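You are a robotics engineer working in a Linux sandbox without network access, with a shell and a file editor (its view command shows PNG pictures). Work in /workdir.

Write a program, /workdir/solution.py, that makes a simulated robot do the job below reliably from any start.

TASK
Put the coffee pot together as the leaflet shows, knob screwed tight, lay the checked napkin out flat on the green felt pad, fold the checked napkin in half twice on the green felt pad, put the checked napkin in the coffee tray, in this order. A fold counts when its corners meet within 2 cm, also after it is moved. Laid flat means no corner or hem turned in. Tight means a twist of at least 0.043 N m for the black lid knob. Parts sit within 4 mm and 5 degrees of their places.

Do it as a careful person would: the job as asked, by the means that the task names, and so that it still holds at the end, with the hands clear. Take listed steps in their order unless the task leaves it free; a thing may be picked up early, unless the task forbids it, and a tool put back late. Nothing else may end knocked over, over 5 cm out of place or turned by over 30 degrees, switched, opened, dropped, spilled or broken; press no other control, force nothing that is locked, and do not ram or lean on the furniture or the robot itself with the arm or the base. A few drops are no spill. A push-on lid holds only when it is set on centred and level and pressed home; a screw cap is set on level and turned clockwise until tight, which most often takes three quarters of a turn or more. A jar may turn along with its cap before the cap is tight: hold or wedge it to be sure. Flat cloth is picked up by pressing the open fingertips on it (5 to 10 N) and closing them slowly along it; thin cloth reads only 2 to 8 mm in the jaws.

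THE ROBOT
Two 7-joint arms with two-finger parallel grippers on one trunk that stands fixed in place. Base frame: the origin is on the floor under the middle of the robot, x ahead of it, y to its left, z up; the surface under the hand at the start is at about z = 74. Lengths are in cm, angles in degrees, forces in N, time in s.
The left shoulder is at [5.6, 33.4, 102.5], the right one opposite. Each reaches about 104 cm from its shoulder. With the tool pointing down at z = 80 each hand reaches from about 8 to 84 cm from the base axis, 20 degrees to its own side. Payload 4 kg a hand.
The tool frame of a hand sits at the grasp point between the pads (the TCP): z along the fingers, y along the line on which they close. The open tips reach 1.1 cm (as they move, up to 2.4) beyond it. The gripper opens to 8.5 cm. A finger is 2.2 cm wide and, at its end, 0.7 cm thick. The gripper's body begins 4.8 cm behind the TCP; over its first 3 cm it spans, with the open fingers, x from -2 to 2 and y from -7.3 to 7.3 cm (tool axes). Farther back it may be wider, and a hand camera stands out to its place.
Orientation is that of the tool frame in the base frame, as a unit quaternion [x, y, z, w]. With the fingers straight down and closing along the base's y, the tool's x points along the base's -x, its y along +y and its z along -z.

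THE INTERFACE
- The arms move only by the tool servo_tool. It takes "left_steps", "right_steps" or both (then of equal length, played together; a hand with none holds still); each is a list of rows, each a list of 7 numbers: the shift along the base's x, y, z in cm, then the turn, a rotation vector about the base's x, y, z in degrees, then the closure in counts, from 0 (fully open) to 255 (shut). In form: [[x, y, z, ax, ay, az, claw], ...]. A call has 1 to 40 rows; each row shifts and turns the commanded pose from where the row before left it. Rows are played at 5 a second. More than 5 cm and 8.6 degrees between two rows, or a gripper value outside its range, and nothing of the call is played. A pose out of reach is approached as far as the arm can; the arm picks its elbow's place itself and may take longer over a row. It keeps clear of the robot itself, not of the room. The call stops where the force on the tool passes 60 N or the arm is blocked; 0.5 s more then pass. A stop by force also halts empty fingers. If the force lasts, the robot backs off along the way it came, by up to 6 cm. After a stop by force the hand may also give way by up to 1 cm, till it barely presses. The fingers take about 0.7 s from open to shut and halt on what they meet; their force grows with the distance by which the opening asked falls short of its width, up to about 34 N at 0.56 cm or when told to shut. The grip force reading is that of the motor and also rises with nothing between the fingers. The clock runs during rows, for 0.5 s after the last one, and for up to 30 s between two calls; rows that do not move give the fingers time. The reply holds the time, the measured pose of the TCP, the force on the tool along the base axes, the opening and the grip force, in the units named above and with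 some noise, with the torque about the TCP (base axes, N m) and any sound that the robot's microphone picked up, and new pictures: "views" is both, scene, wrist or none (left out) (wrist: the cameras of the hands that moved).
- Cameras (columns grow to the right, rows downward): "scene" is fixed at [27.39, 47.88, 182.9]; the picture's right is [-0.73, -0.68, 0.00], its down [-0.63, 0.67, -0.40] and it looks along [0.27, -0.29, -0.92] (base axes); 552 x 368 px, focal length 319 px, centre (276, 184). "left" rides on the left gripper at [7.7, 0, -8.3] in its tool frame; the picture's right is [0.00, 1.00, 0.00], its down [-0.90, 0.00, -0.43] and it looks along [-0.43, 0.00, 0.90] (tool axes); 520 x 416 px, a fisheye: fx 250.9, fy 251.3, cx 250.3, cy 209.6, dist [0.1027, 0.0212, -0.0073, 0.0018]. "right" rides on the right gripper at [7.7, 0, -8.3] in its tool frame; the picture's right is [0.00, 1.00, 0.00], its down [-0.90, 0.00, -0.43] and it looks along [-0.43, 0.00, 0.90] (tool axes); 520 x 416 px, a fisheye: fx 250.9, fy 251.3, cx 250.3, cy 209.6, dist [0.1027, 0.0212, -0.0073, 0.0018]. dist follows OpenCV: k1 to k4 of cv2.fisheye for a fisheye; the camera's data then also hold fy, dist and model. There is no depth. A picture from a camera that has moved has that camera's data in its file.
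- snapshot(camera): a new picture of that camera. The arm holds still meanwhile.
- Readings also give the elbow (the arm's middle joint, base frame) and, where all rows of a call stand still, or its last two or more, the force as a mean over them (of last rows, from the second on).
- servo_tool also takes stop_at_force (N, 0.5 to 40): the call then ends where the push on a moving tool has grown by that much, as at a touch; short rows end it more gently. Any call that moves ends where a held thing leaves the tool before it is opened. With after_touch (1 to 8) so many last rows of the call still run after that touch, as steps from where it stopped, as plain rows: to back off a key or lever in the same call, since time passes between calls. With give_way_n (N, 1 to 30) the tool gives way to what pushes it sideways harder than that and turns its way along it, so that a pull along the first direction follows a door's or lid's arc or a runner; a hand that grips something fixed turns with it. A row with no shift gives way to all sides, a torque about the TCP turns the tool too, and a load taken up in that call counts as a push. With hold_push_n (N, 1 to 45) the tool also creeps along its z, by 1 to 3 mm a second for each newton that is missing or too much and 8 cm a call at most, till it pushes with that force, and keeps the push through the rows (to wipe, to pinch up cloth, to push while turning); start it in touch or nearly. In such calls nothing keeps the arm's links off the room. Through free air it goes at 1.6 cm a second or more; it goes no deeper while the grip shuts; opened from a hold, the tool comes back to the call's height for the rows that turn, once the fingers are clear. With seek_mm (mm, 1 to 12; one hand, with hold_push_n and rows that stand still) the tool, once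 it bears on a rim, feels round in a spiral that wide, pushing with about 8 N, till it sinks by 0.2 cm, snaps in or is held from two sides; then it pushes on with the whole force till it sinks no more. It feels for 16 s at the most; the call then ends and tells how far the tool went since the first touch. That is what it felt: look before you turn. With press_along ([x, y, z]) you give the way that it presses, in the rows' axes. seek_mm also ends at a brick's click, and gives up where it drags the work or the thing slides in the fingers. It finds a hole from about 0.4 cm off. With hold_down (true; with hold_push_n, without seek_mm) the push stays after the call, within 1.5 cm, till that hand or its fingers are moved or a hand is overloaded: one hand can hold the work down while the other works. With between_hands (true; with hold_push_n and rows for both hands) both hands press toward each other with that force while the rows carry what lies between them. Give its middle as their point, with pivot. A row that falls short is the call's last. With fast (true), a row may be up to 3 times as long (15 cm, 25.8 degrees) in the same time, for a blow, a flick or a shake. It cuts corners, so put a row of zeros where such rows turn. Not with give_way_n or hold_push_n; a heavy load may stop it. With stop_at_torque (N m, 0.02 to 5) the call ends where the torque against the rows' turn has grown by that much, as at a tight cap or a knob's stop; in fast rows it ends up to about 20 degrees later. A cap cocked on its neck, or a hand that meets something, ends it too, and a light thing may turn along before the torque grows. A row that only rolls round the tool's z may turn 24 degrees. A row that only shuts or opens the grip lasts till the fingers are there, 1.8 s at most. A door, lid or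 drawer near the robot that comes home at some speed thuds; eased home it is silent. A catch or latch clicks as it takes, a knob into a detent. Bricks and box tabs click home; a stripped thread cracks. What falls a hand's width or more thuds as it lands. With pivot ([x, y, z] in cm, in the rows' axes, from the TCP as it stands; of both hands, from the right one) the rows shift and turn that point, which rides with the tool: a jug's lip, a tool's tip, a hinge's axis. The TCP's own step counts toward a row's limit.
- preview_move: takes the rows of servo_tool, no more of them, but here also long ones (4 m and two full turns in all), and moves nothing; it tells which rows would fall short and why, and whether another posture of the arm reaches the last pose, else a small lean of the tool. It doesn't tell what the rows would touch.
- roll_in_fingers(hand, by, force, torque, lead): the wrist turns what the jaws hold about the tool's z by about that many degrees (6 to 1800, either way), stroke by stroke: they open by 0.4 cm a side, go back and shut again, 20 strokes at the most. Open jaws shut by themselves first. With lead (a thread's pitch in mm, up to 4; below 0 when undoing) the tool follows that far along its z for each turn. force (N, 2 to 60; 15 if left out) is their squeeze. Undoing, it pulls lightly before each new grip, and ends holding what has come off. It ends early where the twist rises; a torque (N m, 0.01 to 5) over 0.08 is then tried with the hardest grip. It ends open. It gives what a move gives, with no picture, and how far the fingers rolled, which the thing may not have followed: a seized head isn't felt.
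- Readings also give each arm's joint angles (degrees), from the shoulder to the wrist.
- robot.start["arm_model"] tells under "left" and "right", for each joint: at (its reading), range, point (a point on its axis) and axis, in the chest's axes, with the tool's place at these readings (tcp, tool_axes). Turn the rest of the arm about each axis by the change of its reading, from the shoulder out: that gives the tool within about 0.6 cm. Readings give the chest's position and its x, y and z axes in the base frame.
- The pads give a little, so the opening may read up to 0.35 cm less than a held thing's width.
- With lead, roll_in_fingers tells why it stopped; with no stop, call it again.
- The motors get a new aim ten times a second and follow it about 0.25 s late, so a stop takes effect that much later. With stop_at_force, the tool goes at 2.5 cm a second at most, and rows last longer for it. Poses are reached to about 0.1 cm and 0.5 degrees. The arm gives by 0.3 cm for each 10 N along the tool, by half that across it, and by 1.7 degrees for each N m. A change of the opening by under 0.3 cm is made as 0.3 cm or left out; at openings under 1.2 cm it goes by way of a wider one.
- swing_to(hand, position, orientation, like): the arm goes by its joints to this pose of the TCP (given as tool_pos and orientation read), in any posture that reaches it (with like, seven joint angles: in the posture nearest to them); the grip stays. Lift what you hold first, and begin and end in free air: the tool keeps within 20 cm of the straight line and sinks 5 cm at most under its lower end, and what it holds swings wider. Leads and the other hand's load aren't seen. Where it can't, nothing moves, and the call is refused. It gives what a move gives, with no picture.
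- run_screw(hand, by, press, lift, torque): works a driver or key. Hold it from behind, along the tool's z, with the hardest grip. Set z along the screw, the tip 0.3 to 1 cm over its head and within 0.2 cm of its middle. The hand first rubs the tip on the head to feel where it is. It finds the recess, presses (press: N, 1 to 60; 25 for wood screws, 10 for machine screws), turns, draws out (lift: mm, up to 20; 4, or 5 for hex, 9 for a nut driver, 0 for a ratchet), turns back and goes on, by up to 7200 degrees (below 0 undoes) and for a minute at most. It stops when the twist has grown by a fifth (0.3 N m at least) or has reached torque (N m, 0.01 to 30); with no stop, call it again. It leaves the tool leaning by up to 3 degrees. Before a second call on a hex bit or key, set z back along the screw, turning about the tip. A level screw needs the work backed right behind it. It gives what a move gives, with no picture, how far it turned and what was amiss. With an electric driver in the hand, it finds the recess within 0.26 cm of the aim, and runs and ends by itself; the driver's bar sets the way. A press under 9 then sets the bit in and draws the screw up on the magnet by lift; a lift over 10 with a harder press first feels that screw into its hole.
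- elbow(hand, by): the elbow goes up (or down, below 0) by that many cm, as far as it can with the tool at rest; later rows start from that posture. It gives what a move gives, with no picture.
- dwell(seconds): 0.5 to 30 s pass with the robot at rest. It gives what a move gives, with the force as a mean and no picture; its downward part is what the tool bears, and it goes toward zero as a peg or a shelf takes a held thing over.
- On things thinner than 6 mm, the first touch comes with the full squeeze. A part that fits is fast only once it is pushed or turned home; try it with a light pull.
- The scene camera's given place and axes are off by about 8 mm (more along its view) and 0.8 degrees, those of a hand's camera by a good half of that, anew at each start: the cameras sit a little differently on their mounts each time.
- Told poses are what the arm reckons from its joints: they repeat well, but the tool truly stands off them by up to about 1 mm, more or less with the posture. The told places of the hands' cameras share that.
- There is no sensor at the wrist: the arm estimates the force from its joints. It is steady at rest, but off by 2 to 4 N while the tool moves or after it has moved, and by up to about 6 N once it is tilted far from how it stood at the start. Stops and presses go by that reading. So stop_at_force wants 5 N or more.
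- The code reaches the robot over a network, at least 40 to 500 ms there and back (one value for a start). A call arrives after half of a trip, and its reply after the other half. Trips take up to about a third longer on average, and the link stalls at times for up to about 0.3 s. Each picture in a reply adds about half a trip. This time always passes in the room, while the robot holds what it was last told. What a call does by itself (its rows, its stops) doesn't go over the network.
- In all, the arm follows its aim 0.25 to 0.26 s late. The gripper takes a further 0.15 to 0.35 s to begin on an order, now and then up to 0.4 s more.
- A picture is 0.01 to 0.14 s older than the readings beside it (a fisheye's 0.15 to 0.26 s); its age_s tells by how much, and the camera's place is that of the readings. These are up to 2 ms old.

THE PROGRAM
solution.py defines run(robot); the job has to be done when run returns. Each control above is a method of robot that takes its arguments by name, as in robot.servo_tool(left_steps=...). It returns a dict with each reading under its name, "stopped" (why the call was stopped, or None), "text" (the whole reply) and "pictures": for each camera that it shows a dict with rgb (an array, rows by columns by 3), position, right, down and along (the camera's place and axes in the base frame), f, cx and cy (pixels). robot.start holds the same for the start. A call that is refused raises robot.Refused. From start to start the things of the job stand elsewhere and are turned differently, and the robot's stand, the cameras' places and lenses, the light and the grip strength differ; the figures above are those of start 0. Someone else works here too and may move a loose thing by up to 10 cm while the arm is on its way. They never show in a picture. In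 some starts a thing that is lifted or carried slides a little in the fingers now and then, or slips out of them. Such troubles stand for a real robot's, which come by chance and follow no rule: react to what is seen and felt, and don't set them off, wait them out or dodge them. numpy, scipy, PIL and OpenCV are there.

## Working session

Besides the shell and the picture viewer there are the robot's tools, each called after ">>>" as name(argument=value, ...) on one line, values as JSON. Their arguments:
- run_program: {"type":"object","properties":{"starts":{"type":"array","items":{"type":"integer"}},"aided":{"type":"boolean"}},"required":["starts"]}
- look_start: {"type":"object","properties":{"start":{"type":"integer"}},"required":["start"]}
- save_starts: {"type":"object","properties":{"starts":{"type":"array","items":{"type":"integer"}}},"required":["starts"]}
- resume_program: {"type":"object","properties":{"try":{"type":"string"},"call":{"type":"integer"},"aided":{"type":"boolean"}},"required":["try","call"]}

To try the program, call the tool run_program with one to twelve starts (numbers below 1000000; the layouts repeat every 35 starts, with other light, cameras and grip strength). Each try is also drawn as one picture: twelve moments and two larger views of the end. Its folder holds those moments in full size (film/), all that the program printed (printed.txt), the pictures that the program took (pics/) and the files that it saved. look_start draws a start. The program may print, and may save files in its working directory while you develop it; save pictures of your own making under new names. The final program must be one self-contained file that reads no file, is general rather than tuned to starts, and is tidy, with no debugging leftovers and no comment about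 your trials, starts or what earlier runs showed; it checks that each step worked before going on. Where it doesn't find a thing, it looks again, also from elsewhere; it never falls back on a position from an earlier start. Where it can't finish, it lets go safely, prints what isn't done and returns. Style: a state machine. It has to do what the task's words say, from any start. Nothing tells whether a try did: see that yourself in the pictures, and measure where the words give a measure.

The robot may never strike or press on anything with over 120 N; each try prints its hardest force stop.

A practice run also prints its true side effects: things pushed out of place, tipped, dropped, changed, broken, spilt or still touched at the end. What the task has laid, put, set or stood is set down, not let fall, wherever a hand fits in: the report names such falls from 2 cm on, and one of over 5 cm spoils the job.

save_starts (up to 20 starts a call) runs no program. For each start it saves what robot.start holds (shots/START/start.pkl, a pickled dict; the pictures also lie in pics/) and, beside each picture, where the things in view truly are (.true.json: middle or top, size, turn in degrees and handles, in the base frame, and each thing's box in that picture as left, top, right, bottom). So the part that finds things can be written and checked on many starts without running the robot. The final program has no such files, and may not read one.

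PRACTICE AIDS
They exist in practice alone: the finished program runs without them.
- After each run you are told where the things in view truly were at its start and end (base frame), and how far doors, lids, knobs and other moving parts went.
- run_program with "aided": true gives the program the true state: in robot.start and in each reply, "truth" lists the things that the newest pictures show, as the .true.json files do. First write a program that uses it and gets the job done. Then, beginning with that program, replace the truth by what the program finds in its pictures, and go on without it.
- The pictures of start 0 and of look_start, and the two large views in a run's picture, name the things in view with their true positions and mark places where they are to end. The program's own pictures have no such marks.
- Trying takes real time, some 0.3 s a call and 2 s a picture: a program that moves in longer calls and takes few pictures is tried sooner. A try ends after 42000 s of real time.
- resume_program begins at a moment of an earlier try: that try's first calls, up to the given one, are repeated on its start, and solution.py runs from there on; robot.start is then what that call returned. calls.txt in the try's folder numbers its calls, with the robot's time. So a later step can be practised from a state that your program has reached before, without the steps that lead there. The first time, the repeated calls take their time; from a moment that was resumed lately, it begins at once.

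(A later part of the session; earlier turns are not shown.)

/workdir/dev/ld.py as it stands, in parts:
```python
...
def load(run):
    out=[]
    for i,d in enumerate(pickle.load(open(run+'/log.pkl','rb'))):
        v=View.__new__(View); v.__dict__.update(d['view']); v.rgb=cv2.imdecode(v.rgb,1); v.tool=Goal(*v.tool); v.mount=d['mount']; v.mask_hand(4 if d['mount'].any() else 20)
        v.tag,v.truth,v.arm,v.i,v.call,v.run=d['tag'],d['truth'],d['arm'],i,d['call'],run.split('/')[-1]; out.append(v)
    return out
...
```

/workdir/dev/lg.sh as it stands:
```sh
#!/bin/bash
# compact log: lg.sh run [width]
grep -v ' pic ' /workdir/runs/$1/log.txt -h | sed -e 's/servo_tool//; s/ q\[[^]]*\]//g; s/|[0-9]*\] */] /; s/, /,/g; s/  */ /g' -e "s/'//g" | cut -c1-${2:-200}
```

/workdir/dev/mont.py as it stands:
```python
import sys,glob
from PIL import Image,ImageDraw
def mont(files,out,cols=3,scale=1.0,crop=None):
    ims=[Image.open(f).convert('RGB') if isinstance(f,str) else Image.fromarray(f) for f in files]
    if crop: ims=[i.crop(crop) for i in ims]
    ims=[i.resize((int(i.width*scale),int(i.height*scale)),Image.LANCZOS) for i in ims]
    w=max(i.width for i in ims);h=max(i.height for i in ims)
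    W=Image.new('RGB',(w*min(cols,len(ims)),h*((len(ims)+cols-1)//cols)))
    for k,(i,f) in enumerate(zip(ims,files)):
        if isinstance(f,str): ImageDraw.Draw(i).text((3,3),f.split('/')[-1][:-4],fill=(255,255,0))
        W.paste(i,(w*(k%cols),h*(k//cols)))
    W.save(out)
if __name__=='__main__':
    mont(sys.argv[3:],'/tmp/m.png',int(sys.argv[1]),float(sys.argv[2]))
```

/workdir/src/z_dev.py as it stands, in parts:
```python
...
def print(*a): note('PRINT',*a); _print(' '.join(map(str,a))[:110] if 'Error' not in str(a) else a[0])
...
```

```bash
cd /workdir; cat dev/t_pk.py dev/ld.py; grep ' pic ' runs/096_start70/log.txt | sed -n '30,44p'; grep ' pic ' runs/096_start14/log.txt | grep start_thread; ls shots | head -50; python3 -c "
import json,glob
f=glob.glob('shots/0/pics/*scene*.true.json')[0]
d=json.load(open(f))
for t in (d['things'] if isinstance(d,dict) else d): print({k:v for k,v in t.items() if k not in('box',)})
"
```

```text
from ld import *
# t_pk.py run:call,call ... : pictures nearest to these calls
ims=[]
for a in sys.argv[1:]:
    r,cs=a.split(':'); V=load(runs(r)[0])
    for c in cs.split(','):
        if c.isdigit(): S=[min(V,key=lambda v:abs(v.call-int(c)))]
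        else: lo,hi=map(int,c[1:].split('-')); S=[v for v in V if lo<=v.call<=hi and v.arm[0]==c[0]]
        ims+=[label(v.rgb[:380,50:450].copy(),f'{r[9:]} {v.arm} {v.call}') for v in S]
mont(ims,'/workdir/dev/o.png',4,1.0)
import pickle,glob,sys
sys.path.insert(0,'/workdir/dev')
import builtins; builtins.note=lambda *a:None
from lib import *
import lib
from mont import mont
np.set_printoptions(precision=2,suppress=True,linewidth=200)
def load(run):
    out=[]
    for i,d in enumerate(pickle.load(open(run+'/log.pkl','rb'))):
        v=View.__new__(View); v.__dict__.update(d['view']); v.rgb=cv2.imdecode(v.rgb,1); v.tool=Goal(*v.tool); v.mount=d['mount']; v.mask_hand(4 if d['mount'].any() else 20)
        v.tag,v.truth,v.arm,v.i,v.call,v.run=d['tag'],d['truth'],d['arm'],i,d['call'],run.split('/')[-1]; out.append(v)
    return out
def runs(*pre): return [r for p in pre for r in sorted(glob.glob(f'/workdir/runs/{p}*' if '_' not in p else f'/workdir/runs/{p}'),key=lambda s:int(s.split('start')[-1]))]
def label(im,s,y=12): im=np.ascontiguousarray(im); cv2.putText(im,s,(3,y),0,.45,(0,0,0),3); cv2.putText(im,s,(3,y),0,.45,(255,255,0),1); return im

def loadcal(run):
    V=load(run); M=pickle.load(open('/workdir/dev/mounts.pkl','rb'))
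    for v in V:
        if not v.mount.any(): v.remount(M[run.split('start')[-1],v.arm][0]); v.mask_hand(4)
    return V
def disp(a): return np.ascontiguousarray(np.clip(a,0,255).astype(np.uint8)[::-1,::-1])
[171|177]    #82 pic 29 left take<pick<run<run
[177|184]    #85 pic 30 left offer<run<run<step
[188|196]    #91 pic 31 left look<look_down_on<inspect<run
[192|200]    #93 pic 32 left take<pick<run<run
[195|203]    #95 pic 33 left take<pick<run<run
[199|208]    #98 pic 34 left take<pick<run<run
[205|215]    #101 pic 35 left offer<run<run<step
[224|248]    #107 pic 36 left start_thread<run<run<step
[227|254]    #110 pic 37 left start_thread<run<run<step
[232|262]    #112 pic 38 left offer<run<run<step
[246|276]    #119 pic 39 left look<survey<run<run
[248|279]    #121 pic 40 left look<survey<run<run
[251|281]    #123 pic 41 left look<survey<run<run
[254|284]    #125 pic 42 left look<survey<run<run
[257|287]    #127 pic 43 left look<survey<run<run
[265|337]    #157 pic 53 left start_thread<run<run<step
[268|343]    #160 pic 54 left start_thread<run<run<step
0
1
10
11
12
13
14
15
16
17
18
19
2
3
4
5
6
7
8
9
{'name': 'blue enamel pot', 'centre': [68.5, 41.0, 80.0], 'size': [19.3, 11.0, 12.0], 'yaw': 4.0, 'tilt': 0, 'foot_top_z': [74.0, 86.0]}
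{'name': 'filter chamber', 'centre': [67.9, 66.3, 78.0], 'size': [9.2, 9.2, 8.0], 'yaw': -10.0, 'tilt': 0, 'foot_top_z': [74.0, 82.0]}
{'name': 'coffee tamper', 'centre': [57.4, 54.8, 76.7], 'size': [6.6, 6.6, 5.5], 'yaw': -101.0, 'tilt': 0, 'foot_top_z': [74.0, 79.5]}
{'name': 'water sieve', 'centre': [46.2, 59.4, 74.9], 'size': [9.2, 9.2, 1.9], 'yaw': 87.0, 'tilt': 0, 'foot_top_z': [74.0, 75.9]}
{'name': 'enamel lid', 'centre': [40.1, 39.5, 75.5], 'size': [9.2, 9.0, 3.1], 'yaw': -43.0, 'tilt': 0, 'foot_top_z': [74.0, 77.1]}
{'name': 'black lid knob', 'centre': [46.9, 68.3, 75.1], 'size': [2.6, 2.6, 2.3], 'yaw': 116.0, 'tilt': 0, 'foot_top_z': [74.0, 76.3]}
{'name': 'checked napkin', 'centre': [49.2, -12.9, 75.8], 'corners': [[43.4, -4.0, 75.5], [40.6, -12.7, 74.6], [53.6, -23.2, 74.2], [56.3, -9.0, 74.6]], 'top_z': 81.5, 'own_corners': [[43.3, -4.1, 74.1], [40.6, -12.7, 74.6], [50.3, -15.0, 79.6], [51.6, -5.1, 74.1]], 'lies_open': 0.2}
{'name': 'green felt pad', 'top': [58.0, 15.3, 74.4], 'size': [38.5, 39.0], 'yaw': -90.0}
{'name': 'coffee tray', 'top': [84.9, -15.4, 74.5], 'size': [21.3, 19.8], 'yaw': -112.0}
```

```bash
cd /workdir/dev; python3 t_pk.py 096_start70:101,107,110,112 096_start14:149,157,160,162
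```

```text
(no output)
```

View /workdir/dev/o.png

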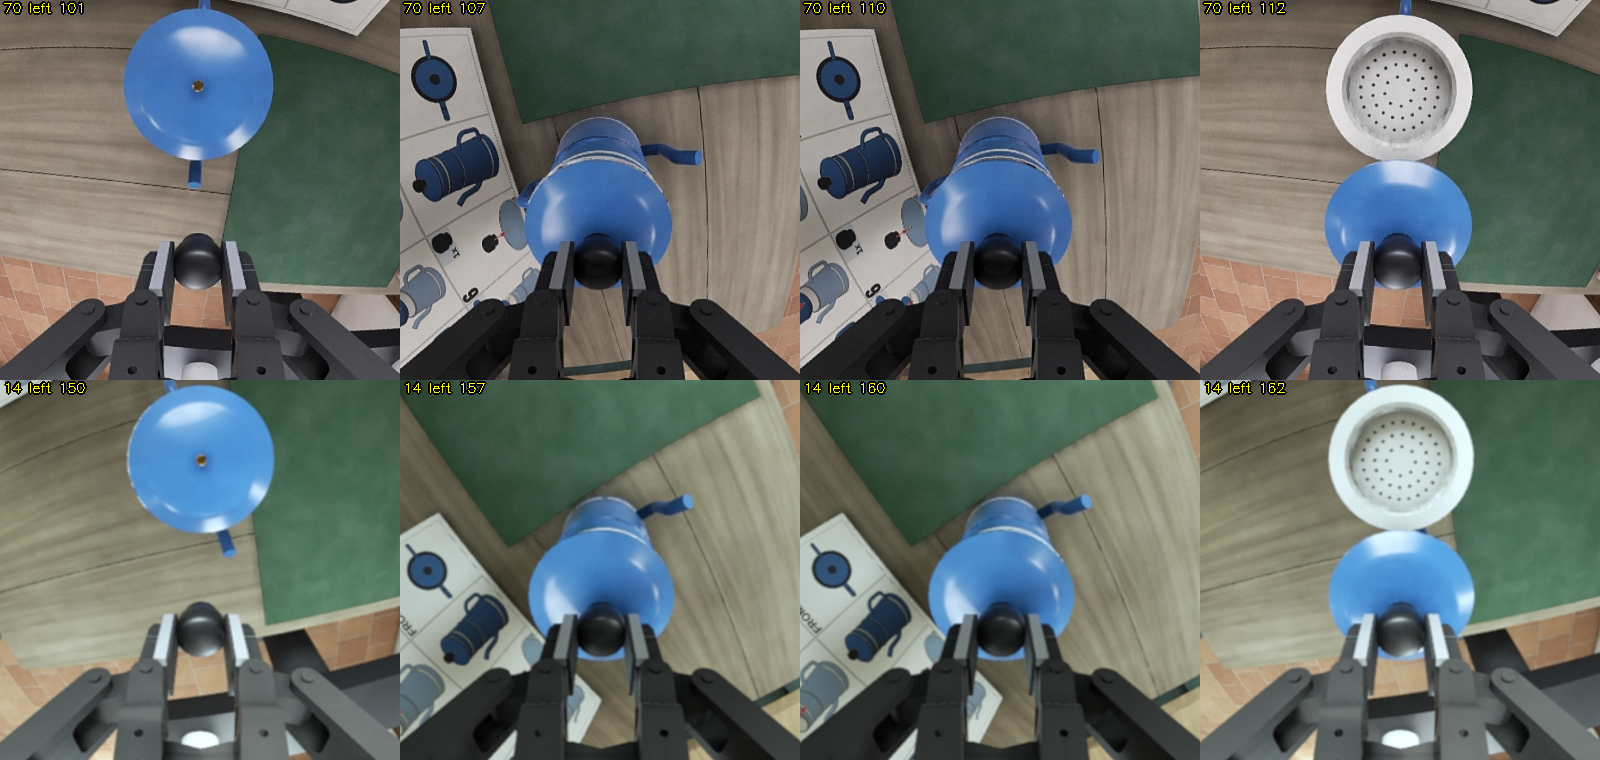

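```bash
cd /workdir; dev/lg.sh 096_start78 330 | awk '/STATE pick 1/{f=1} f' | head -24; grep ' pic ' runs/096_start78/log.txt | sed -n '14,20p'; ls runs/096_start78; cat runs/096_start78/printed.txt; echo; grep -h -B3 -A1 'left the tool' runs/0[0-4]*/log.txt runs/096*/log.txt | grep -v pic | sed -e 's/servo_tool//; s/ q\[[^]]*\]//g; s/|[0-9]*\] */] /; s/, /,/g; s/  */ /g' | grep -B2 -A0 '|l .*left the tool' | grep -v '|r' | cut -c1-130 | head -70
```

```text
[65] STATE pick 1
[67] #28 |l [67.28,39.18,85.18] F[0.3,-3.7,-1.9] T-0.22 g2.97 E34 
[67] sight filter chamber [67.37 34.73 74. ] 0.42
[70] #30 {stop_at_force: 10} |l [67.28,38.88,82.21] F[0.8,-1.7,-1.2] T-0.08 g2.97 E34 
[71] #31 |l [67.29,38.91,82.23] F[1.9,-0.9,-1.0] T-0.08 g0.48 E34 
[71] gripped filter chamber 0.48 nominal [-0.14 0.12 -0. 0. ] -0.15
[72] #33 |l [67.26,38.97,84.69] F[-0.6,-2.0,-5.9] T-0.12 g0.48 E34 
[72] STATE offer 1
[75] #34 |l [65.95,35.47,96.72] F[0.8,0.3,-0.7] T-0.07 g0.0 E33 STOP stopped in row 7 (left hand): the held thing left the tool; the commanded pose is now the heard: thud / stopped in row 7 (left hand): the held thing left the tool; the commanded pose is now the measured one
[75] PRINT offer: stopped in row 7 (left hand): the held thing left the tool; the commanded pose is now the measured one
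[75] STATE recover 1
[76] #35 |l [65.95,35.48,96.71] F[0.3,-0.3,-1.7] T-0.07 g1.48 E33 
[77] #36 |l [65.89,35.5,100.75] F[0.5,-0.5,-2.8] T-0.12 g1.48 E33 
[79] #37 |l [65.86,35.47,105.67] F[-0.2,-0.1,-4.3] T0.04 g1.48 E33 
[79] STATE survey 2
[82] #38 |l [43.78,27.28,104.15] F[-0.3,-0.6,-3.5] T-0.04 g8.48 E33 
[84] #40 |l [56.16,29.26,102.49] F[0.1,-0.7,-1.4] T-0.05 g8.48 E32 
[86] #42 |l [51.73,37.91,103.66] F[-1.2,-2.7,-0.9] T-0.05 g8.48 E32 
[86] survey pot [71.04 23.05 74. ] 0.47
[86] survey lid [52.01 21.52 74. ] 0.78
[86] survey filter chamber [36.6 13.02 74. ] 0.08
[86] STATE survey 3
[89] #44 |l [47.95,33.25,104.07] F[0.9,-0.4,-3.9] T-0.2 g8.48 E33 
[92] #46 |l [60.29,35.21,102.45] F[-0.8,-0.6,-1.3] T0.05 g8.48 E33 
[71|71]    #32 pic 13 left take<pick<run<run
[82|82]    #39 pic 14 left look<survey<run<run
[84|85]    #41 pic 15 left look<survey<run<run
[86|87]    #43 pic 16 left look<survey<run<run
[89|91]    #45 pic 17 left look<survey<run<run
[92|93]    #47 pic 18 left look<survey<run<run
[94|96]    #49 pic 19 left look<survey<run<run
calls.txt
film
film.png
log.pkl
log.txt
pics
printed.txt
solution.py
offer: stopped in row 7 (left hand): the held thing left the tool; the commanded pose is now the measured one
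Not done: putting the coffee pot together; laying the napkin out flat; folding the napkin twice; putting the n

[152] held lid 0.53 nominal [ 0.03 -0.07 -0.02 0. ]
[152] STATE seat 1
[154] #84 |l [65.8,42.05,98.53] F[-0.8,-1.0,-0.4] T0.02 g0.0 STOP stopped in row 6 (left hand): the held thing left the tool; the 
--
[97] #45 |l [72.76,54.88,84.64] F[1.9,0.9,-1.7] T-0.02 g0.48 
[97] STATE offer 1
[99] #46 |l [70.98,54.25,95.55] F[-0.7,2.0,-0.7] T0.01 g0.0 STOP stopped in row 5 (left hand): the held thing left the tool; the c
--
[165] #88 |l [44.28,28.86,81.41] F[0.9,1.4,1.0] T-0.09 g0.56 
[165] STATE offer 1
[167] #89 |l [50.45,27.58,97.54] F[1.1,0.4,-0.2] T0.09 g0.0 STOP stopped in row 9 (left hand): the held thing left the tool; the c
--
[92] #47 |l [49.94,54.59,80.34] F[0.1,-0.5,-1.7] T0.29 g1.56 
[92] gripped tamper 1.56 nominal [-0.17 -0.03 0.05 0. ] 0.06
[94] #49 |l [49.98,54.63,82.87] F[0.4,-0.7,-1.1] T0.1 g0.0 STOP stopped in row 3 (left hand): the held thing left the tool; the co
--
--
[264] #85 |l [76.88,2.84,82.95] F[1.2,0.2,-0.2] T-0.02 g4.2 
--
[91] #34 |l [54.77,30.4,82.79] F[2.5,0.9,-2.2] T-0.02 g4.25 
--
--
--
[292] #104 |l [70.2,6.13,82.74] F[0.5,-0.1,0.2] T-0.09 g4.2 
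--
--
[415] #5 |l [71.51,7.36,75.6] F[-1.1,2.1,1.3] T0.01 g8.52 
[415] TRIAL set 8.52 [[1.45 0.65 0.1 ] [0.57 0.31 0.2 ]]
[418] #7 {'hold_push_n': 7} |l [71.5,7.41,76.16] F[0.6,2.2,-0.3] T-0.2 g6.65 STOP stopped in row 4 (left hand): the held thing lef
--
--
--
[556] #63 {'hold_push_n': 14} |l [66.46,6.97,76.08] F[2.2,0.1,11.3] T-0.25 g6.15 
[558] #65 |l [65.74,7.29,78.41] F[1.6,0.3,-1.1] T-0.06 g5.64 STOP stopped in row 3 (left hand): the held thing left the tool; the 
--
--
[375] #173 |l [64.11,14.37,82.76] F[1.7,0.5,0.4] T-0.1 g4.53 E33 
--
--
--
--
[190] #88 |l [46.24,39.18,79.01] F[0.4,1.5,0.9] T0.05 g0.56 E38 
[190] gripped lid 0.56 nominal [ 0.05 -0.04 -0.05 0. ] 0.27
[192] #90 |l [46.31,39.18,81.51] F[0.4,0.5,0.9] T-0.2 g0.0 E38 STOP stopped in row 3 (left hand): the held thing left the tool; th
--
--
[72] #33 |l [67.26,38.97,84.69] F[-0.6,-2.0,-5.9] T-0.12 g0.48 E34 
[72] STATE offer 1
[75] #34 |l [65.95,35.47,96.72] F[0.8,0.3,-0.7] T-0.07 g0.0 E33 STOP stopped in row 7 (left hand): the held thing left the tool; t
--
--
--
--
--
[129] #64 |l [55.86,44.31,82.95] F[-0.5,-0.8,0.1] T-0.03 g0.96 E38 
[129] STATE offer 1
[130] #65 |l [55.88,44.3,83.14] F[-1.3,-0.1,0.9] T-0.06 g0.0 E38 STOP stopped in row 1 (left hand): the held thing left the tool; 
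--
[185] #98 |l [51.86,60.94,79.81] F[-0.3,-0.1,-1.7] T-0.11 g1.16 E47 
[185] STATE offer 1
[187] #99 |l [52.45,58.07,95.15] F[-1.3,0.4,-0.1] T-0.03 g0.0 E43 STOP stopped in row 8 (left hand): the held thing left the tool;
```

```bash
cd /workdir/dev; python3 t_pk.py 096_start78:l30-52 022_start3:l36-50
```

```text
(no output)
```

View /workdir/dev/o.png

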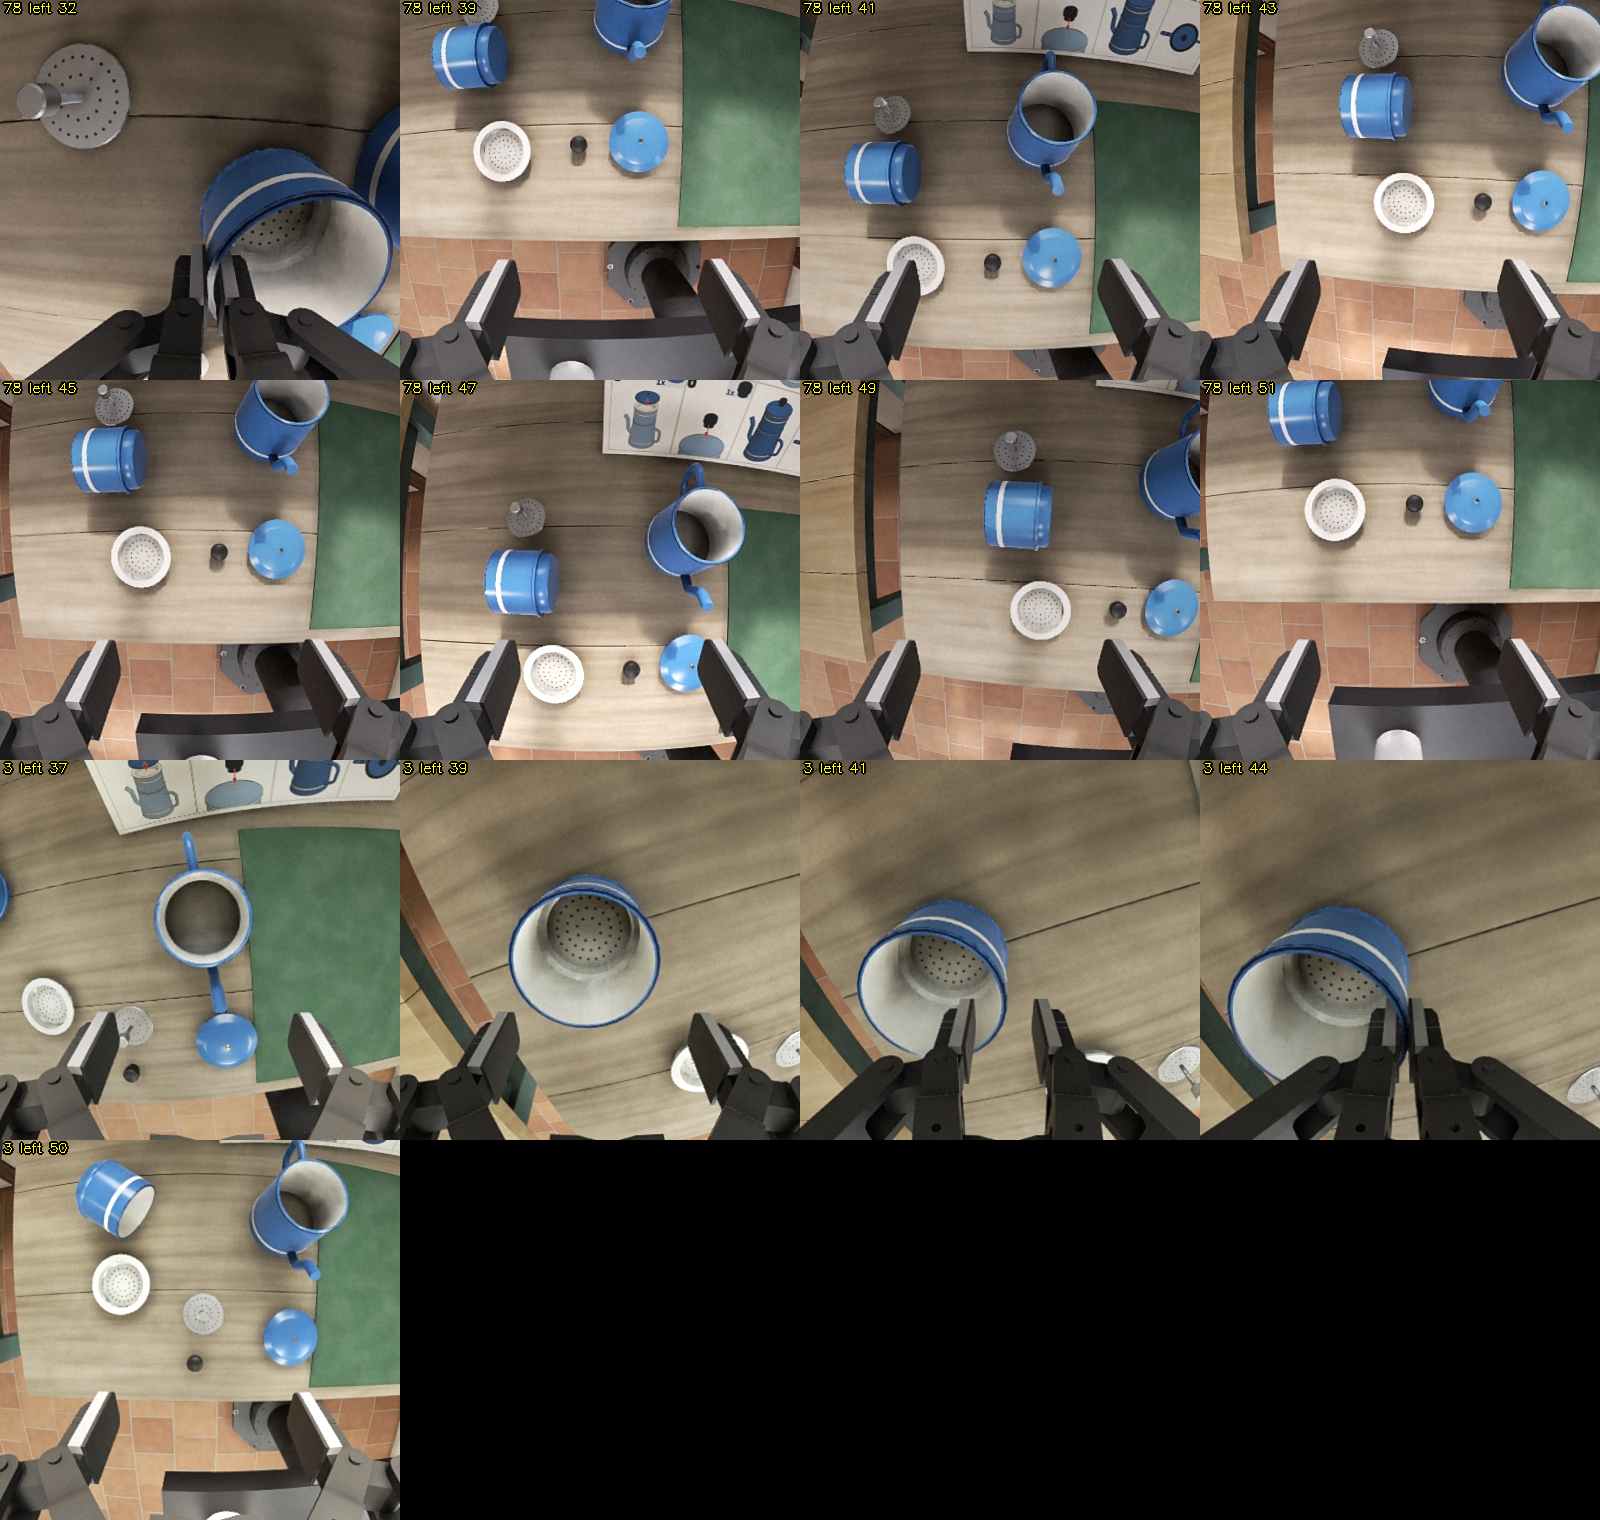

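```bash
cd /workdir; cat src/n_cloth.py src/f_cloth.py
```

```text
# ---------------------------------------------------------------- handling the napkin

# A pinch of cloth: the middle between the fingertips, the bearing along which they close, their opening, the roll
# that sets the finger behind that bearing a little lower, and how far the wrist is to turn afterward.
Nip = namedtuple("Nip", "place across gap roll rotation", defaults=(0.0, 0.0))


def fingertips_at(point, axes, gap):
    """The goal that has the middle between the fingertips over the point, and their edges at its height."""
    return Goal(point - tip_length(gap) * axes[:, 2] + np.abs(axes[2, :2]) @ [1.1, 0.5] * UP, axes, gap)


def holds_cloth(arm):
    return arm.asked_gap == SHUT and 0.05 < arm.gap < 1.5


class ClothWork(Machine):
    """The moves that the machines which handle the napkin share."""

    def __init__(self, rig):
        super().__init__(rig)
        self.pad = rig.room.pad
        self.lookouts = itertools.cycle([self.pad.centre, self.room.tray.centre, *self.pad.place([(-5, -32), (-8, 20)])])

    def ease(self, arm, goal):
        """How well a goal suits the arm; below zero it is out of reach or too near something."""
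        camera = (goal.pos + WRIST_AND_CAMERA @ goal.axes.T)[:, 2].min() - PAD_TOP
        return min(arm.slack(goal), self.room.clearance(arm.outline(goal)) - 1.0, camera - 1.0, 2.0)

    def holding_goal(self, arm, tips, yaw, lean=(0, 0)):
        """The goal with the fingertips there that suits the arm, and leans as nearly as it can by lean."""
        changes = [np.zeros(2)] + [tilt * heading(way) for tilt in (12, 24, 36, 48) for way in range(0, 360, 45)]
        goals = [(norm(change), fingertips_at(tips, attitude(yaw, lean + change), SHUT)) for change in changes]
        return max(goals, key=lambda option: self.ease(arm, option[1]) - option[0] / 30)[1]

    def hover(self, goals):
        for arm in sorted(goals, key=lambda arm: norm(arm.pos[:2] - self.pad.centre)):
            self.rig.travel(arm, arm.within_reach(goals[arm]._replace(pos=goals[arm].pos + 6 * UP)))

    def check_hold(self, arms):
        if not all(map(holds_cloth, arms)):
            raise Trouble("the fingers do not hold the cloth")

    def bear(self, paths, **options):
        """Carries the cloth along {arm: goals}. Cloth that settles in the jaws stops the robot, so it sets out again."""
        for _ in range(4):
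            stopped = self.rig.move(paths, **options)
            if not stopped:
                return
            if max(norm(arm.force) for arm in paths) > 12:
                break
            paths = {arm: path[int(np.argmin([norm(goal.pos - arm.pos) for goal in path])):] for arm, path in paths.items()}
            paths = {arm: path[-min(map(len, paths.values())):] for arm, path in paths.items()}
        raise Trouble(stopped)

    def release(self, arms):
        """Opens the fingers, with the lower one staying where it is, and draws them back."""
        paths = {}
        for arm in arms:
            opened = arm.pos + 1.3 * arm.axes[2, 1] * arm.axes[:, 1]
            clear = opened - 4.5 * arm.axes[:, 2]
            paths[arm] = [arm.within_reach(Goal(pos, arm.axes, 2.8)) for pos in [opened] * 4 + [clear, clear + 3 * UP]]
        self.bear(paths, step=1.0)

    def shove(self, poses, touches, gap=SHUT, yaw=0):
        """Slides the cloth through the poses (x, y, yaw), pressing lightly at {arm: place on the cloth}."""
        frames = [Rectangle(pose[:2], pose[2], None) for ends in itertools.pairwise(poses) for pose in np.linspace(*ends, 4)]
        paths = {arm: [fingertips_at(at(frame.place(touch), PAD_TOP + 0.25), attitude(frame.yaw + yaw), gap) for frame in frames]
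                 for arm, touch in touches.items()}
        self.hover({arm: path[0] for arm, path in paths.items()})
        self.rig.move({arm: [Goal(path[0].pos + UP), path[0]] for arm, path in paths.items()})
        self.rig.move({arm: [path[0]] * 2 + path for arm, path in paths.items()}, step=1.0, hold_push_n=7)
        self.rig.move({arm: [Goal(arm.pos + 5 * UP)] for arm in paths})

    def view_napkin(self):
        self.park(self.rig.left)
        lean = np.interp(self.room.napkin[0], [64, 88], [8, 30])
        return self.rig.look(self.rig.right, viewpoint(at(self.room.napkin - [4, 0], PAD_TOP), 42, 0, (lean, 0)))

    def look_at_cloth(self):
        """Looks where the napkin is expected, and from there on until all of it is in the picture."""
        for _ in range(4):
            view = self.view_napkin()
            try:
                cloth = Cloth(view, self.room.napkin, self.room)
            except Trouble:
                self.room.napkin = next(self.lookouts)
                continue
            astray, self.room.napkin = norm(cloth.centre - self.room.napkin), cloth.centre
            if astray < (15 if cloth.whole else 4):
                return cloth
        raise Trouble("the napkin is not in sight")

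    def abandon(self):
        """Sets down whatever cloth is still held before it lets go."""
        holders = [arm for arm in self.rig.arms if holds_cloth(arm) and arm.pos[2] > PAD_TOP + 8]
        for height in range(5, 25, 3) if holders else ():
            onto_table = max(self.pad.centre[0] - 8 - min(arm.pos[0] for arm in holders), 0)
            goals = {arm: arm.goal._replace(pos=at(arm.pos[:2] + [onto_table, 0], PAD_TOP + height)) for arm in holders}
            if all(self.ease(arm, goal) > 0 for arm, goal in goals.items()):
                self.rig.move({arm: [goal] for arm, goal in goals.items()}, step=2)
                break
        super().abandon()

    def recover(self):
        self.abandon()
        for arm in self.rig.arms:
            self.park(arm)
        return self.begin


class Spreading(ClothWork):
    """Lifts the napkin by ever better points and lays it out again, until it lies flat on the pad."""

    patience = 36

    def __init__(self, rig):
        super().__init__(rig)
        self.cloth = self.shape = self.plan = None
        self.misses = self.strokes = 0
        self.areas = []
        self.chance = np.random.default_rng(0)

    def nip_at(self, tip):
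        """A pinch of the very tip, with one finger beside the cloth; after a miss, askew or with both fingers on it."""
        inside, skew, gap, roll = ((1.6, 0, 4.6, 2.5), (1.5, 25, 5, 2), (1.5, -25, 5, 2), (4, 45, 4, 0))[self.misses % 4]
        return Nip(tip.place + inside * heading(tip.inward + skew * (roll > 0)), tip.inward + skew, gap, roll)

    def worth(self, one, other):
        """How good two tips are to lift the napkin by: best are the two ends of one hem."""
        span = other.place - one.place
        beside = np.mean((self.cloth.cells - one.place) @ heading(bearing(span) + 90) > 0)
        beside = min(beside, 1 - beside)
        if not 17 < norm(span) < 38 or beside > 0.3:
            return -np.inf
        corners = np.clip((np.array([one.likeness, other.likeness]) - 0.3) / 0.45, 0, 1)
        one_hem = corners.min() * (abs(one.stripes - other.stripes) == 1)
        return (corners.sum() + 0.5 * one_hem - 1.5 * beside + min(norm(span), 30) / 30 + 0.3 * abs(unit(span)[1])
                - (one.place[0] + other.place[0]) / 400 + 0.2 * max(self.misses - 1, 0) * self.chance.normal())

    def pinch_options(self, arm, nip):
        """(merit, goal) for each way in which the arm can make the nip."""
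        ground = min(self.room.ground(nip.place + out * heading(nip.across)) for out in (-2.5, 2.5))
        for yaw, tilt in itertools.product((nip.across - 90, nip.across + 90), range(-36, 37, 12)):
            lean = tilt * heading(nip.across - 90) + nip.roll * heading(nip.across)
            goal = fingertips_at(at(nip.place, ground + 0.05), attitude(yaw, lean), nip.gap)
            ease = min(arm.slack(goal._replace(pos=goal.pos + 3 * UP)), self.ease(arm, goal))
            wound = abs(arm.unwound(yaw, nip.place) + nip.rotation + 15 * arm.side)
            if ease > 0:
                yield ease - abs(tilt) / 6 - max(wound - 100, 0) / 15, goal

    def plan_pinch(self, nips):
        """The easiest {arm: goal} for the pinches {arm: nip}; None if there is none."""
        plans = []
        for choice in itertools.product(*(self.pinch_options(arm, nip) for arm, nip in nips.items())):
            merits, goals = zip(*choice)
            plans.append((sum(merits), dict(zip(nips, goals))))
        return next((goals for _, goals in sorted(plans, key=lambda plan: -plan[0]) if room_between(goals) > 1), None)

    def plan_lay(self, one, other):
        """The pinches of two tips, and how far each hand then turns for the napkin to trail toward the robot."""
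        for left, right in sorted(((one, other), (other, one)), key=lambda pair: -pair[0].place[1]):
            swing = wrap(90 - bearing(left.place - right.place))
            turned_over = (self.cloth.centre - right.place) @ heading(-swing) > 0
            nips = {self.rig.left: self.nip_at(left), self.rig.right: self.nip_at(right)}
            rotations = {arm: swing - turned_over * np.clip(2 * wrap(nip.across + swing), -80, 80) for arm, nip in nips.items()}
            nips = {arm: nip._replace(rotation=rotations[arm]) for arm, nip in nips.items()}
            if abs(swing) < 115 and (goals := self.plan_pinch(nips)):
                note("plan", swing, turned_over)
                return goals, rotations
        return None

    def pinch(self, goals):
        """Presses the open fingertips on the cloth at {arm: goal}, shuts them slowly and lifts a little."""
        self.misses += 1
        self.hover(goals)
        self.rig.move({arm: [goal._replace(pos=goal.pos + UP), goal] for arm, goal in goals.items()})
        for share in (0.35, 0.0):
            rows = {arm: [[0.0, 0.0, -0.001 * bool(k), 0.0, 0.0, 0.0, counts(np.interp(k, [0, 5], [arm.gap, share * goal.gap]))]
                          for k in range(8)] for arm, goal in goals.items()}
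            self.rig.play(rows, hold_push_n=7)
        self.bear({arm: [Goal(goal.pos + 3 * UP)] for arm, goal in goals.items()}, step=1.5)
        note("pinched", [arm.gap for arm in goals], "variant", self.misses - 1)
        self.check_hold(goals)

    # The states.

    def begin(self):
        return self.assess

    def assess(self):
        self.cloth = cloth = self.look_at_cloth()
        self.shape = shape = cloth.quadrangle()
        note("CLOTH area", cloth.area, "open", TRUTH.get("checked napkin", {}).get("lies_open"), shape.hems, shape.missing, shape.waviness, TRUTH.get("checked napkin", {}).get("own_corners"))
        if np.abs(shape.hems - SIDE).max() < 1.5 and shape.waviness < 1.6 and shape.missing.max() < 3.5:
            if self.pad.beyond(shape.corners).max() > -1.3 or abs(shape.yaw) > 5:
                return self.square_up
            if shape.missing.max() < (0.8 + 0.1 * self.visits["smooth"] if self.strokes else CURLED) and shape.waviness < 1.0:
                return None
            if shape.missing.max() >= CURLED and self.strokes < 2:
                return self.smooth
        self.strokes = 0
        self.areas.append(cloth.area)
        stuck = len(self.areas) > 3 and max(self.areas[-3:]) < min(self.areas[-4] + 40, 0.7 * SIDE ** 2)
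        if cloth.area > 0.31 * SIDE ** 2 and not stuck:
            pairs = [(self.worth(*pair), pair) for pair in itertools.combinations(cloth.tips(), 2)]
            for worth, pair in sorted(pairs, key=lambda option: -option[0]):
                self.plan = np.isfinite(worth) and self.plan_lay(*pair)
                if self.plan:
                    note("PAIR", min(t.likeness for t in pair) > .55, *pair)
                    return self.lay_by_two
        self.areas.clear()
        return self.lay_by_one

    def lay_by_one(self):
        """Hangs the napkin from one tip, which undoes its tangles, and draws it out along the pad."""
        arm, middle = self.rig.right, self.cloth.centre
        tips = sorted(self.cloth.tips(), key=lambda tip: -max(tip.likeness, 0.5) + (self.misses > 1) * self.chance.normal())
        nips = [self.nip_at(tip)._replace(rotation=wrap(-90 - tip.inward, 180)) for tip in tips]
        for nip in nips + [Nip(middle, bearing(arm.outward(middle)) + 90, 6)]:
            if goals := self.plan_pinch({arm: nip}):
                break
        else:
            raise Trouble("no part of the napkin is within reach")
        note("ONE", Tip(nip.place - 1.6 * heading(nip.across), float(nip.across), 0.0, 0))
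        self.pinch(goals)
        yaw = yaw_and_lean(arm.axes)[0] + nip.rotation
        end = at(self.pad.centre + [-3, 14], PAD_TOP + 1)
        way = [at(nip.place, PAD_TOP + 36), end + [0, -45, 46], end + [0, -22, 23], end]
        self.bear({arm: [self.holding_goal(arm, point, yaw) for point in way[:2]]}, rest=3)
        self.check_hold([arm])
        self.bear({arm: [self.holding_goal(arm, point, yaw) for point in way[2:]]}, step=3.5)
        self.release([arm])
        self.misses = 0
        self.room.napkin = end[:2] + [0, -18]
        return self.assess

    def lay_by_two(self):
        """Hangs the napkin from two tips, pulls it taut, and draws it onto the pad over the table's edge."""
        def abreast(*stations):
            middle = self.pad.centre + [0, min(14.7 - width / 2, -0.7)]
            return {arm: [self.holding_goal(arm, at(middle + [x, arm.side * width / 2], PAD_TOP + z), yaws[arm])
                          for x, z in stations] for arm in goals}

        rig, (goals, rotations) = self.rig, self.plan
        self.pinch(goals)
        self.room.napkin = self.pad.centre
        yaws = {arm: arm.unwound(yaw_and_lean(arm.axes)[0], arm.pos) for arm in goals}
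        between = (rig.left.pos + rig.right.pos) / 2
        width = max(norm(rig.left.fingertips - rig.right.fingertips) - 2, 17)
        self.bear({arm: [arm.within_reach(Goal(at(0.95 * arm.pos + 0.05 * between, PAD_TOP + 14), arm.axes))] for arm in goals})
        self.check_hold(goals)
        yaws = {arm: np.clip(yaw + rotations[arm] + 15 * arm.side, -135, 135) - 15 * arm.side for arm, yaw in yaws.items()}
        self.bear(abreast((-8, 37)), rest=2)
        self.check_hold(goals)
        rig.move({rig.right: [Goal(rig.right.pos + [0, width - 42, 0])]}, step=0.4, stop_at_force=7)
        width = min(norm(rig.left.fingertips - rig.right.fingertips) - 0.6, 35)
        note("STRETCH", width + 0.6, rig.left.force, rig.right.force)
        self.check_hold(goals)
        self.bear(abreast((TABLE_EDGE - 4, 36), (TABLE_EDGE - 4, 19)), step=3, rest=3)
        self.bear(abreast((-8, 7), (3, 4), (8, 2.5), (13.5, 1)), step=2.5)
        self.release(goals)
        self.misses = 0
        return self.assess

    def square_up(self):
        """Presses lightly with both hands, and so slides the napkin straight and to the middle of the pad."""
        self.shove([[*self.shape.centre, self.shape.yaw], [*self.pad.place([-1, -1.5]), self.pad.yaw]],
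                   {arm: [0, 10 * arm.side] for arm in self.rig.arms})
        self.room.napkin = self.pad.centre
        return self.assess

    def smooth(self):
        """Strokes the curled corners out toward their tips, just high enough not to drag the cloth."""
        for arm, ends in ((self.rig.left, (2, 3)), (self.rig.right, (0, 1))):
            for corner in (self.shape.corners[k] for k in ends if self.shape.missing[k] >= CURLED):
                self.park(self.rig.other(arm))
                inward = unit(self.shape.centre - corner)
                goal = self.holding_goal(arm, at(corner, PAD_TOP), wrap(bearing(inward) + 90, 180))
                path = [goal._replace(pos=goal.pos + at(inside * inward, height))
                        for inside, height in ((7, 1.5), (7, 0.35), (3, 0.35), (0, 0.25), (-1.5, 0.25), (-1.5, 3))]
                self.hover({arm: path[1]})
                self.rig.move({arm: path}, step=1.2)
        self.strokes += 1
        return self.assess


# ---------------------------------------------------------------- seeing the napkin

SIDE, CHECK, STRIPE = 31.2, 3.9, 1.1
CURLED = 0.6  # so much of a corner's tip is missing from the outline where it does not lie flat
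HALO = 0.25  # by which the light cloth outshines the dark felt around it

# A point of the outline: the bearing from it into the cloth, how much it looks like a corner of the napkin
# (0 to 1), and how many of that corner's two hems are striped.
Tip = namedtuple("Tip", "place inward likeness stripes")


class Quadrangle(namedtuple("Quadrangle", "corners hems missing waviness")):
    """Corners, anticlockwise from the near right one; side lengths; how much of each corner's tip is not
    seen; and how far the outline strays from the sides."""

    @property
    def centre(self):
        return self.corners.mean(0)

    @property
    def middles(self):
        return (self.corners + np.roll(self.corners, -1, 0)) / 2

    @property
    def yaw(self):
        return float(wrap(bearing(np.roll(self.corners, -1, 0) - self.corners), 90).mean())


def cloth_mask(chart, rgb, seen, on_pad):
    """The cells that hang together with the napkin's red stripes and are neither felt nor wood."""
    rgb = chart.blur(rgb, 0.12)
    red, light = redness(rgb), lightness(rgb)
    stripes = seen & (red - chart.blur(red, 0.9) > 0.012) & (red > np.median(red[seen & ~on_pad]) + 0.03)
    stripes &= largest(chart.depth(~stripes) < 1.7)
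    if stripes.sum() * chart.cell ** 2 < 12:
        return np.zeros_like(seen)
    away = chart.depth(~stripes)
    felt = on_pad & (greenness(rgb) > 0.5 * np.percentile(np.r_[greenness(rgb)[on_pad & seen], 0.2], 90))
    labels = np.full(seen.shape, cv2.GC_PR_BGD, np.uint8)
    labels[chart.depth(away < 2.2) > 1.9] = cv2.GC_PR_FGD
    labels[chart.depth(away < 2.0) > 2.6] = cv2.GC_FGD
    labels[(away > 5.5) | felt | ~seen] = cv2.GC_BGD
    features = np.clip(np.stack([60 * light - 150, 110 + 600 * yellowness(rgb), 110 + 400 * red], -1), 0, 255)
    cv2.grabCut(features.astype(np.uint8), labels, None, None, None, 3, cv2.GC_INIT_WITH_MASK)
    on_wood = (labels % 2 == 1) & ((away < 1) | (light > np.percentile(light[stripes], 20) - 0.2))
    mask = np.where(on_pad, seen & ~felt & (away < 5.5), on_wood)
    return ndimage.binary_fill_holes(largest(chart.blur(mask, 0.22) > 0.5))


class Cloth:
    """The napkin as one picture shows it from above."""

    def __init__(self, view, centre, room):
        self.view = view
        self.chart = chart = Chart(centre, 34, 0.15)
        rgb, seen = view.colours(at(chart.xy, PAD_TOP + 0.1))
        self.mask = self.pick_out(rgb, seen, room)
        if not self.mask.any():
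            raise Trouble("the napkin is not in sight")
        self.red = redness(rgb)
        self.cells = chart.xy[self.mask]
        self.area, self.centre = len(self.cells) * chart.cell ** 2, self.cells.mean(0)
        self.outline = chart.xy[self.mask & (chart.depth(self.mask) < 1.2 * chart.cell)]
        self.whole = chart.read(chart.depth(seen), self.outline).min() > 0.5

    def pick_out(self, rgb, seen, room):
        chart, pad = self.chart, room.pad
        x, y = np.moveaxis(chart.xy - pad.centre, -1, 0)
        table = (x > -pad.size[0] / 2 - 2) & ((x < 24) | (y < -14))
        clear = (np.abs(room.tray.beyond(chart.xy)) > 1.2) & (chart.depth(chart.blur(blueness(rgb), 0.4) < 0.2) > 1.0)
        return cloth_mask(chart, rgb, seen & table & clear, pad.beyond(chart.xy) < -0.3)

    def tips(self):
        """The points of the outline, sharpest first."""
        reach = 3.0
        disc = norm(Chart((0, 0), reach, self.chart.cell).xy) < reach
        angles = 360 * self.chart.read(cv2.filter2D(self.mask.astype(np.float32), -1, disc / disc.sum()), self.outline)
        tips = []
        while angles.min() < 155:
            place = self.outline[np.argmin(angles)]
            tips.append(self.match_corner(place, bearing(self.cells[norm(self.cells - place) < 5.5].mean(0) - place)))
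            angles[norm(self.outline - place) < 3.5] = 360
        return tips

    def match_corner(self, place, inward):
        """Lays the pattern of each of the napkin's corners, with its two hems, over this point of the outline."""
        cell, before, size, play = 0.25, 4, 42, 12
        along = (np.arange(size) - before + 0.5) * cell
        u, v = np.meshgrid(along, along, indexing="ij")
        body = (np.minimum(u, v) > 0.2) & (u + v > 3)
        hems = np.sign(np.minimum(u, v)) * (np.abs(np.abs(np.minimum(u, v)) - 0.65) < 0.35) * (u + v > 3)
        lines = [(along % CHECK < STRIPE) if striped else (along % CHECK > CHECK - STRIPE) for striped in (0, 1)]
        wide = (np.moveaxis(np.indices((size + play + 6,) * 2), 0, -1) - before - play + 0.5) * cell
        red = np.where(self.mask, np.clip(self.red, *np.percentile(self.red[self.mask], [20, 95])),
                       np.median(self.red[self.mask]))
        best = Tip(place, float(inward), 0.0, 0)
        for angle in inward + np.arange(-24, 25, 3):
            points = place + wide @ heading(np.array([angle - 45, angle + 45]))
            edges = cv2.matchTemplate(self.chart.read(self.mask, points), np.float32(hems / (hems > 0).sum()), cv2.TM_CCORR)
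            patch = self.chart.read(red, points)
            for first, second in itertools.product((0, 1), (0, 1)):
                pattern = np.float32(lines[first][:, None] + 1.0) * np.float32(lines[second] + 1.0)
                match = cv2.matchTemplate(patch, pattern, cv2.TM_CCOEFF_NORMED, mask=body.astype(np.uint8))
                likeness = float((np.nan_to_num(match, posinf=0) * np.maximum(edges, 0)).max())
                if likeness > best.likeness:
                    best = best._replace(likeness=likeness, stripes=first + second)
        return best

    def quadrangle(self):
        """Where the outline's four sides meet if they are drawn on straight, and how the outline departs from them."""
        corners = Rectangle.around(self.outline).corners
        for band in (3.5, 1.5, 0.8):
            corners = np.array([self.meeting_point(corners[k], corners[[k - 1, (k + 1) % 4]], band) for k in range(4)])
        hems = np.roll(corners, -1, 0) - corners
        offsets = self.outline[:, None] - corners
        off_hem = np.abs(np.einsum("nkd,kd->nk", offsets, heading(bearing(hems) + 90))).min(1)
        between = norm(offsets).min(1) > 4.5
        corners += np.sqrt(2) * HALO * unit(corners.mean(0) - corners)
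        return Quadrangle(corners, norm(hems) - 2 * HALO, norm(offsets).min(0), off_hem[between].max(initial=0))

    def meeting_point(self, corner, neighbours, band):
        normals, levels = [], []
        for span in neighbours - corner:
            axes = heading(bearing(span) + np.array([0, 90]))
            along, aside = ((self.outline - corner) @ axes.T).T
            near = (along > 0.11 * norm(span)) & (along < 5 + 0.3 * norm(span)) & (np.abs(aside) < band)
            if near.sum() < 12:
                return corner
            slope, offset = np.polyfit(along[near], aside[near], 1)
            normals.append(axes[1] - slope * axes[0])
            levels.append(normals[-1] @ corner + offset)
        return np.linalg.lstsq(normals, levels)[0]


class StowedCloth(Cloth):
    """So much of the napkin as lies within the tray, where all else is yellow wood."""

    def pick_out(self, rgb, seen, room):
        through_rim = self.view.on_plane(self.view.project(at(self.chart.xy, TRAY_FLOOR)), TRAY_RIM)
        inside = room.tray.beyond(through_rim) < -0.1
        yellow = self.chart.blur(yellowness(rgb), 0.12)
        pale = seen & inside & (yellow < np.percentile(yellow[inside], [25, 75]).mean())
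        return ndimage.binary_fill_holes(largest(self.chart.blur(pale, 0.15) > 0.5))


def find_again(before, after, place, expected, reach, turned=0.0, half=5.0):
    """Where the cloth around a place has got to in a later view, by its pattern and its hems, and how alike it looks."""
    def pattern(view, frame, size):
        local = Chart((0, 0), size, cell).xy
        red = redness(view.colours(at(frame.place(local), place[2]))[0])
        check = red[np.abs(local).max(-1) < CHECK / 2]
        return np.float32(np.clip((red - check.mean()) / (check.std() + 1e-4), -1.6, 1.6))

    cell, there = 0.1, Rectangle(expected, turned, None)
    match = cv2.matchTemplate(pattern(after, there, half + reach), pattern(before, Rectangle(place[:2], 0, None), half), cv2.TM_CCOEFF_NORMED)
    shift, likeness = Chart((0, 0), reach, cell).peak(match)
    if not turned: note("drift", shift, likeness)
    return there.place(shift * (likeness > 0.4)), likeness
```

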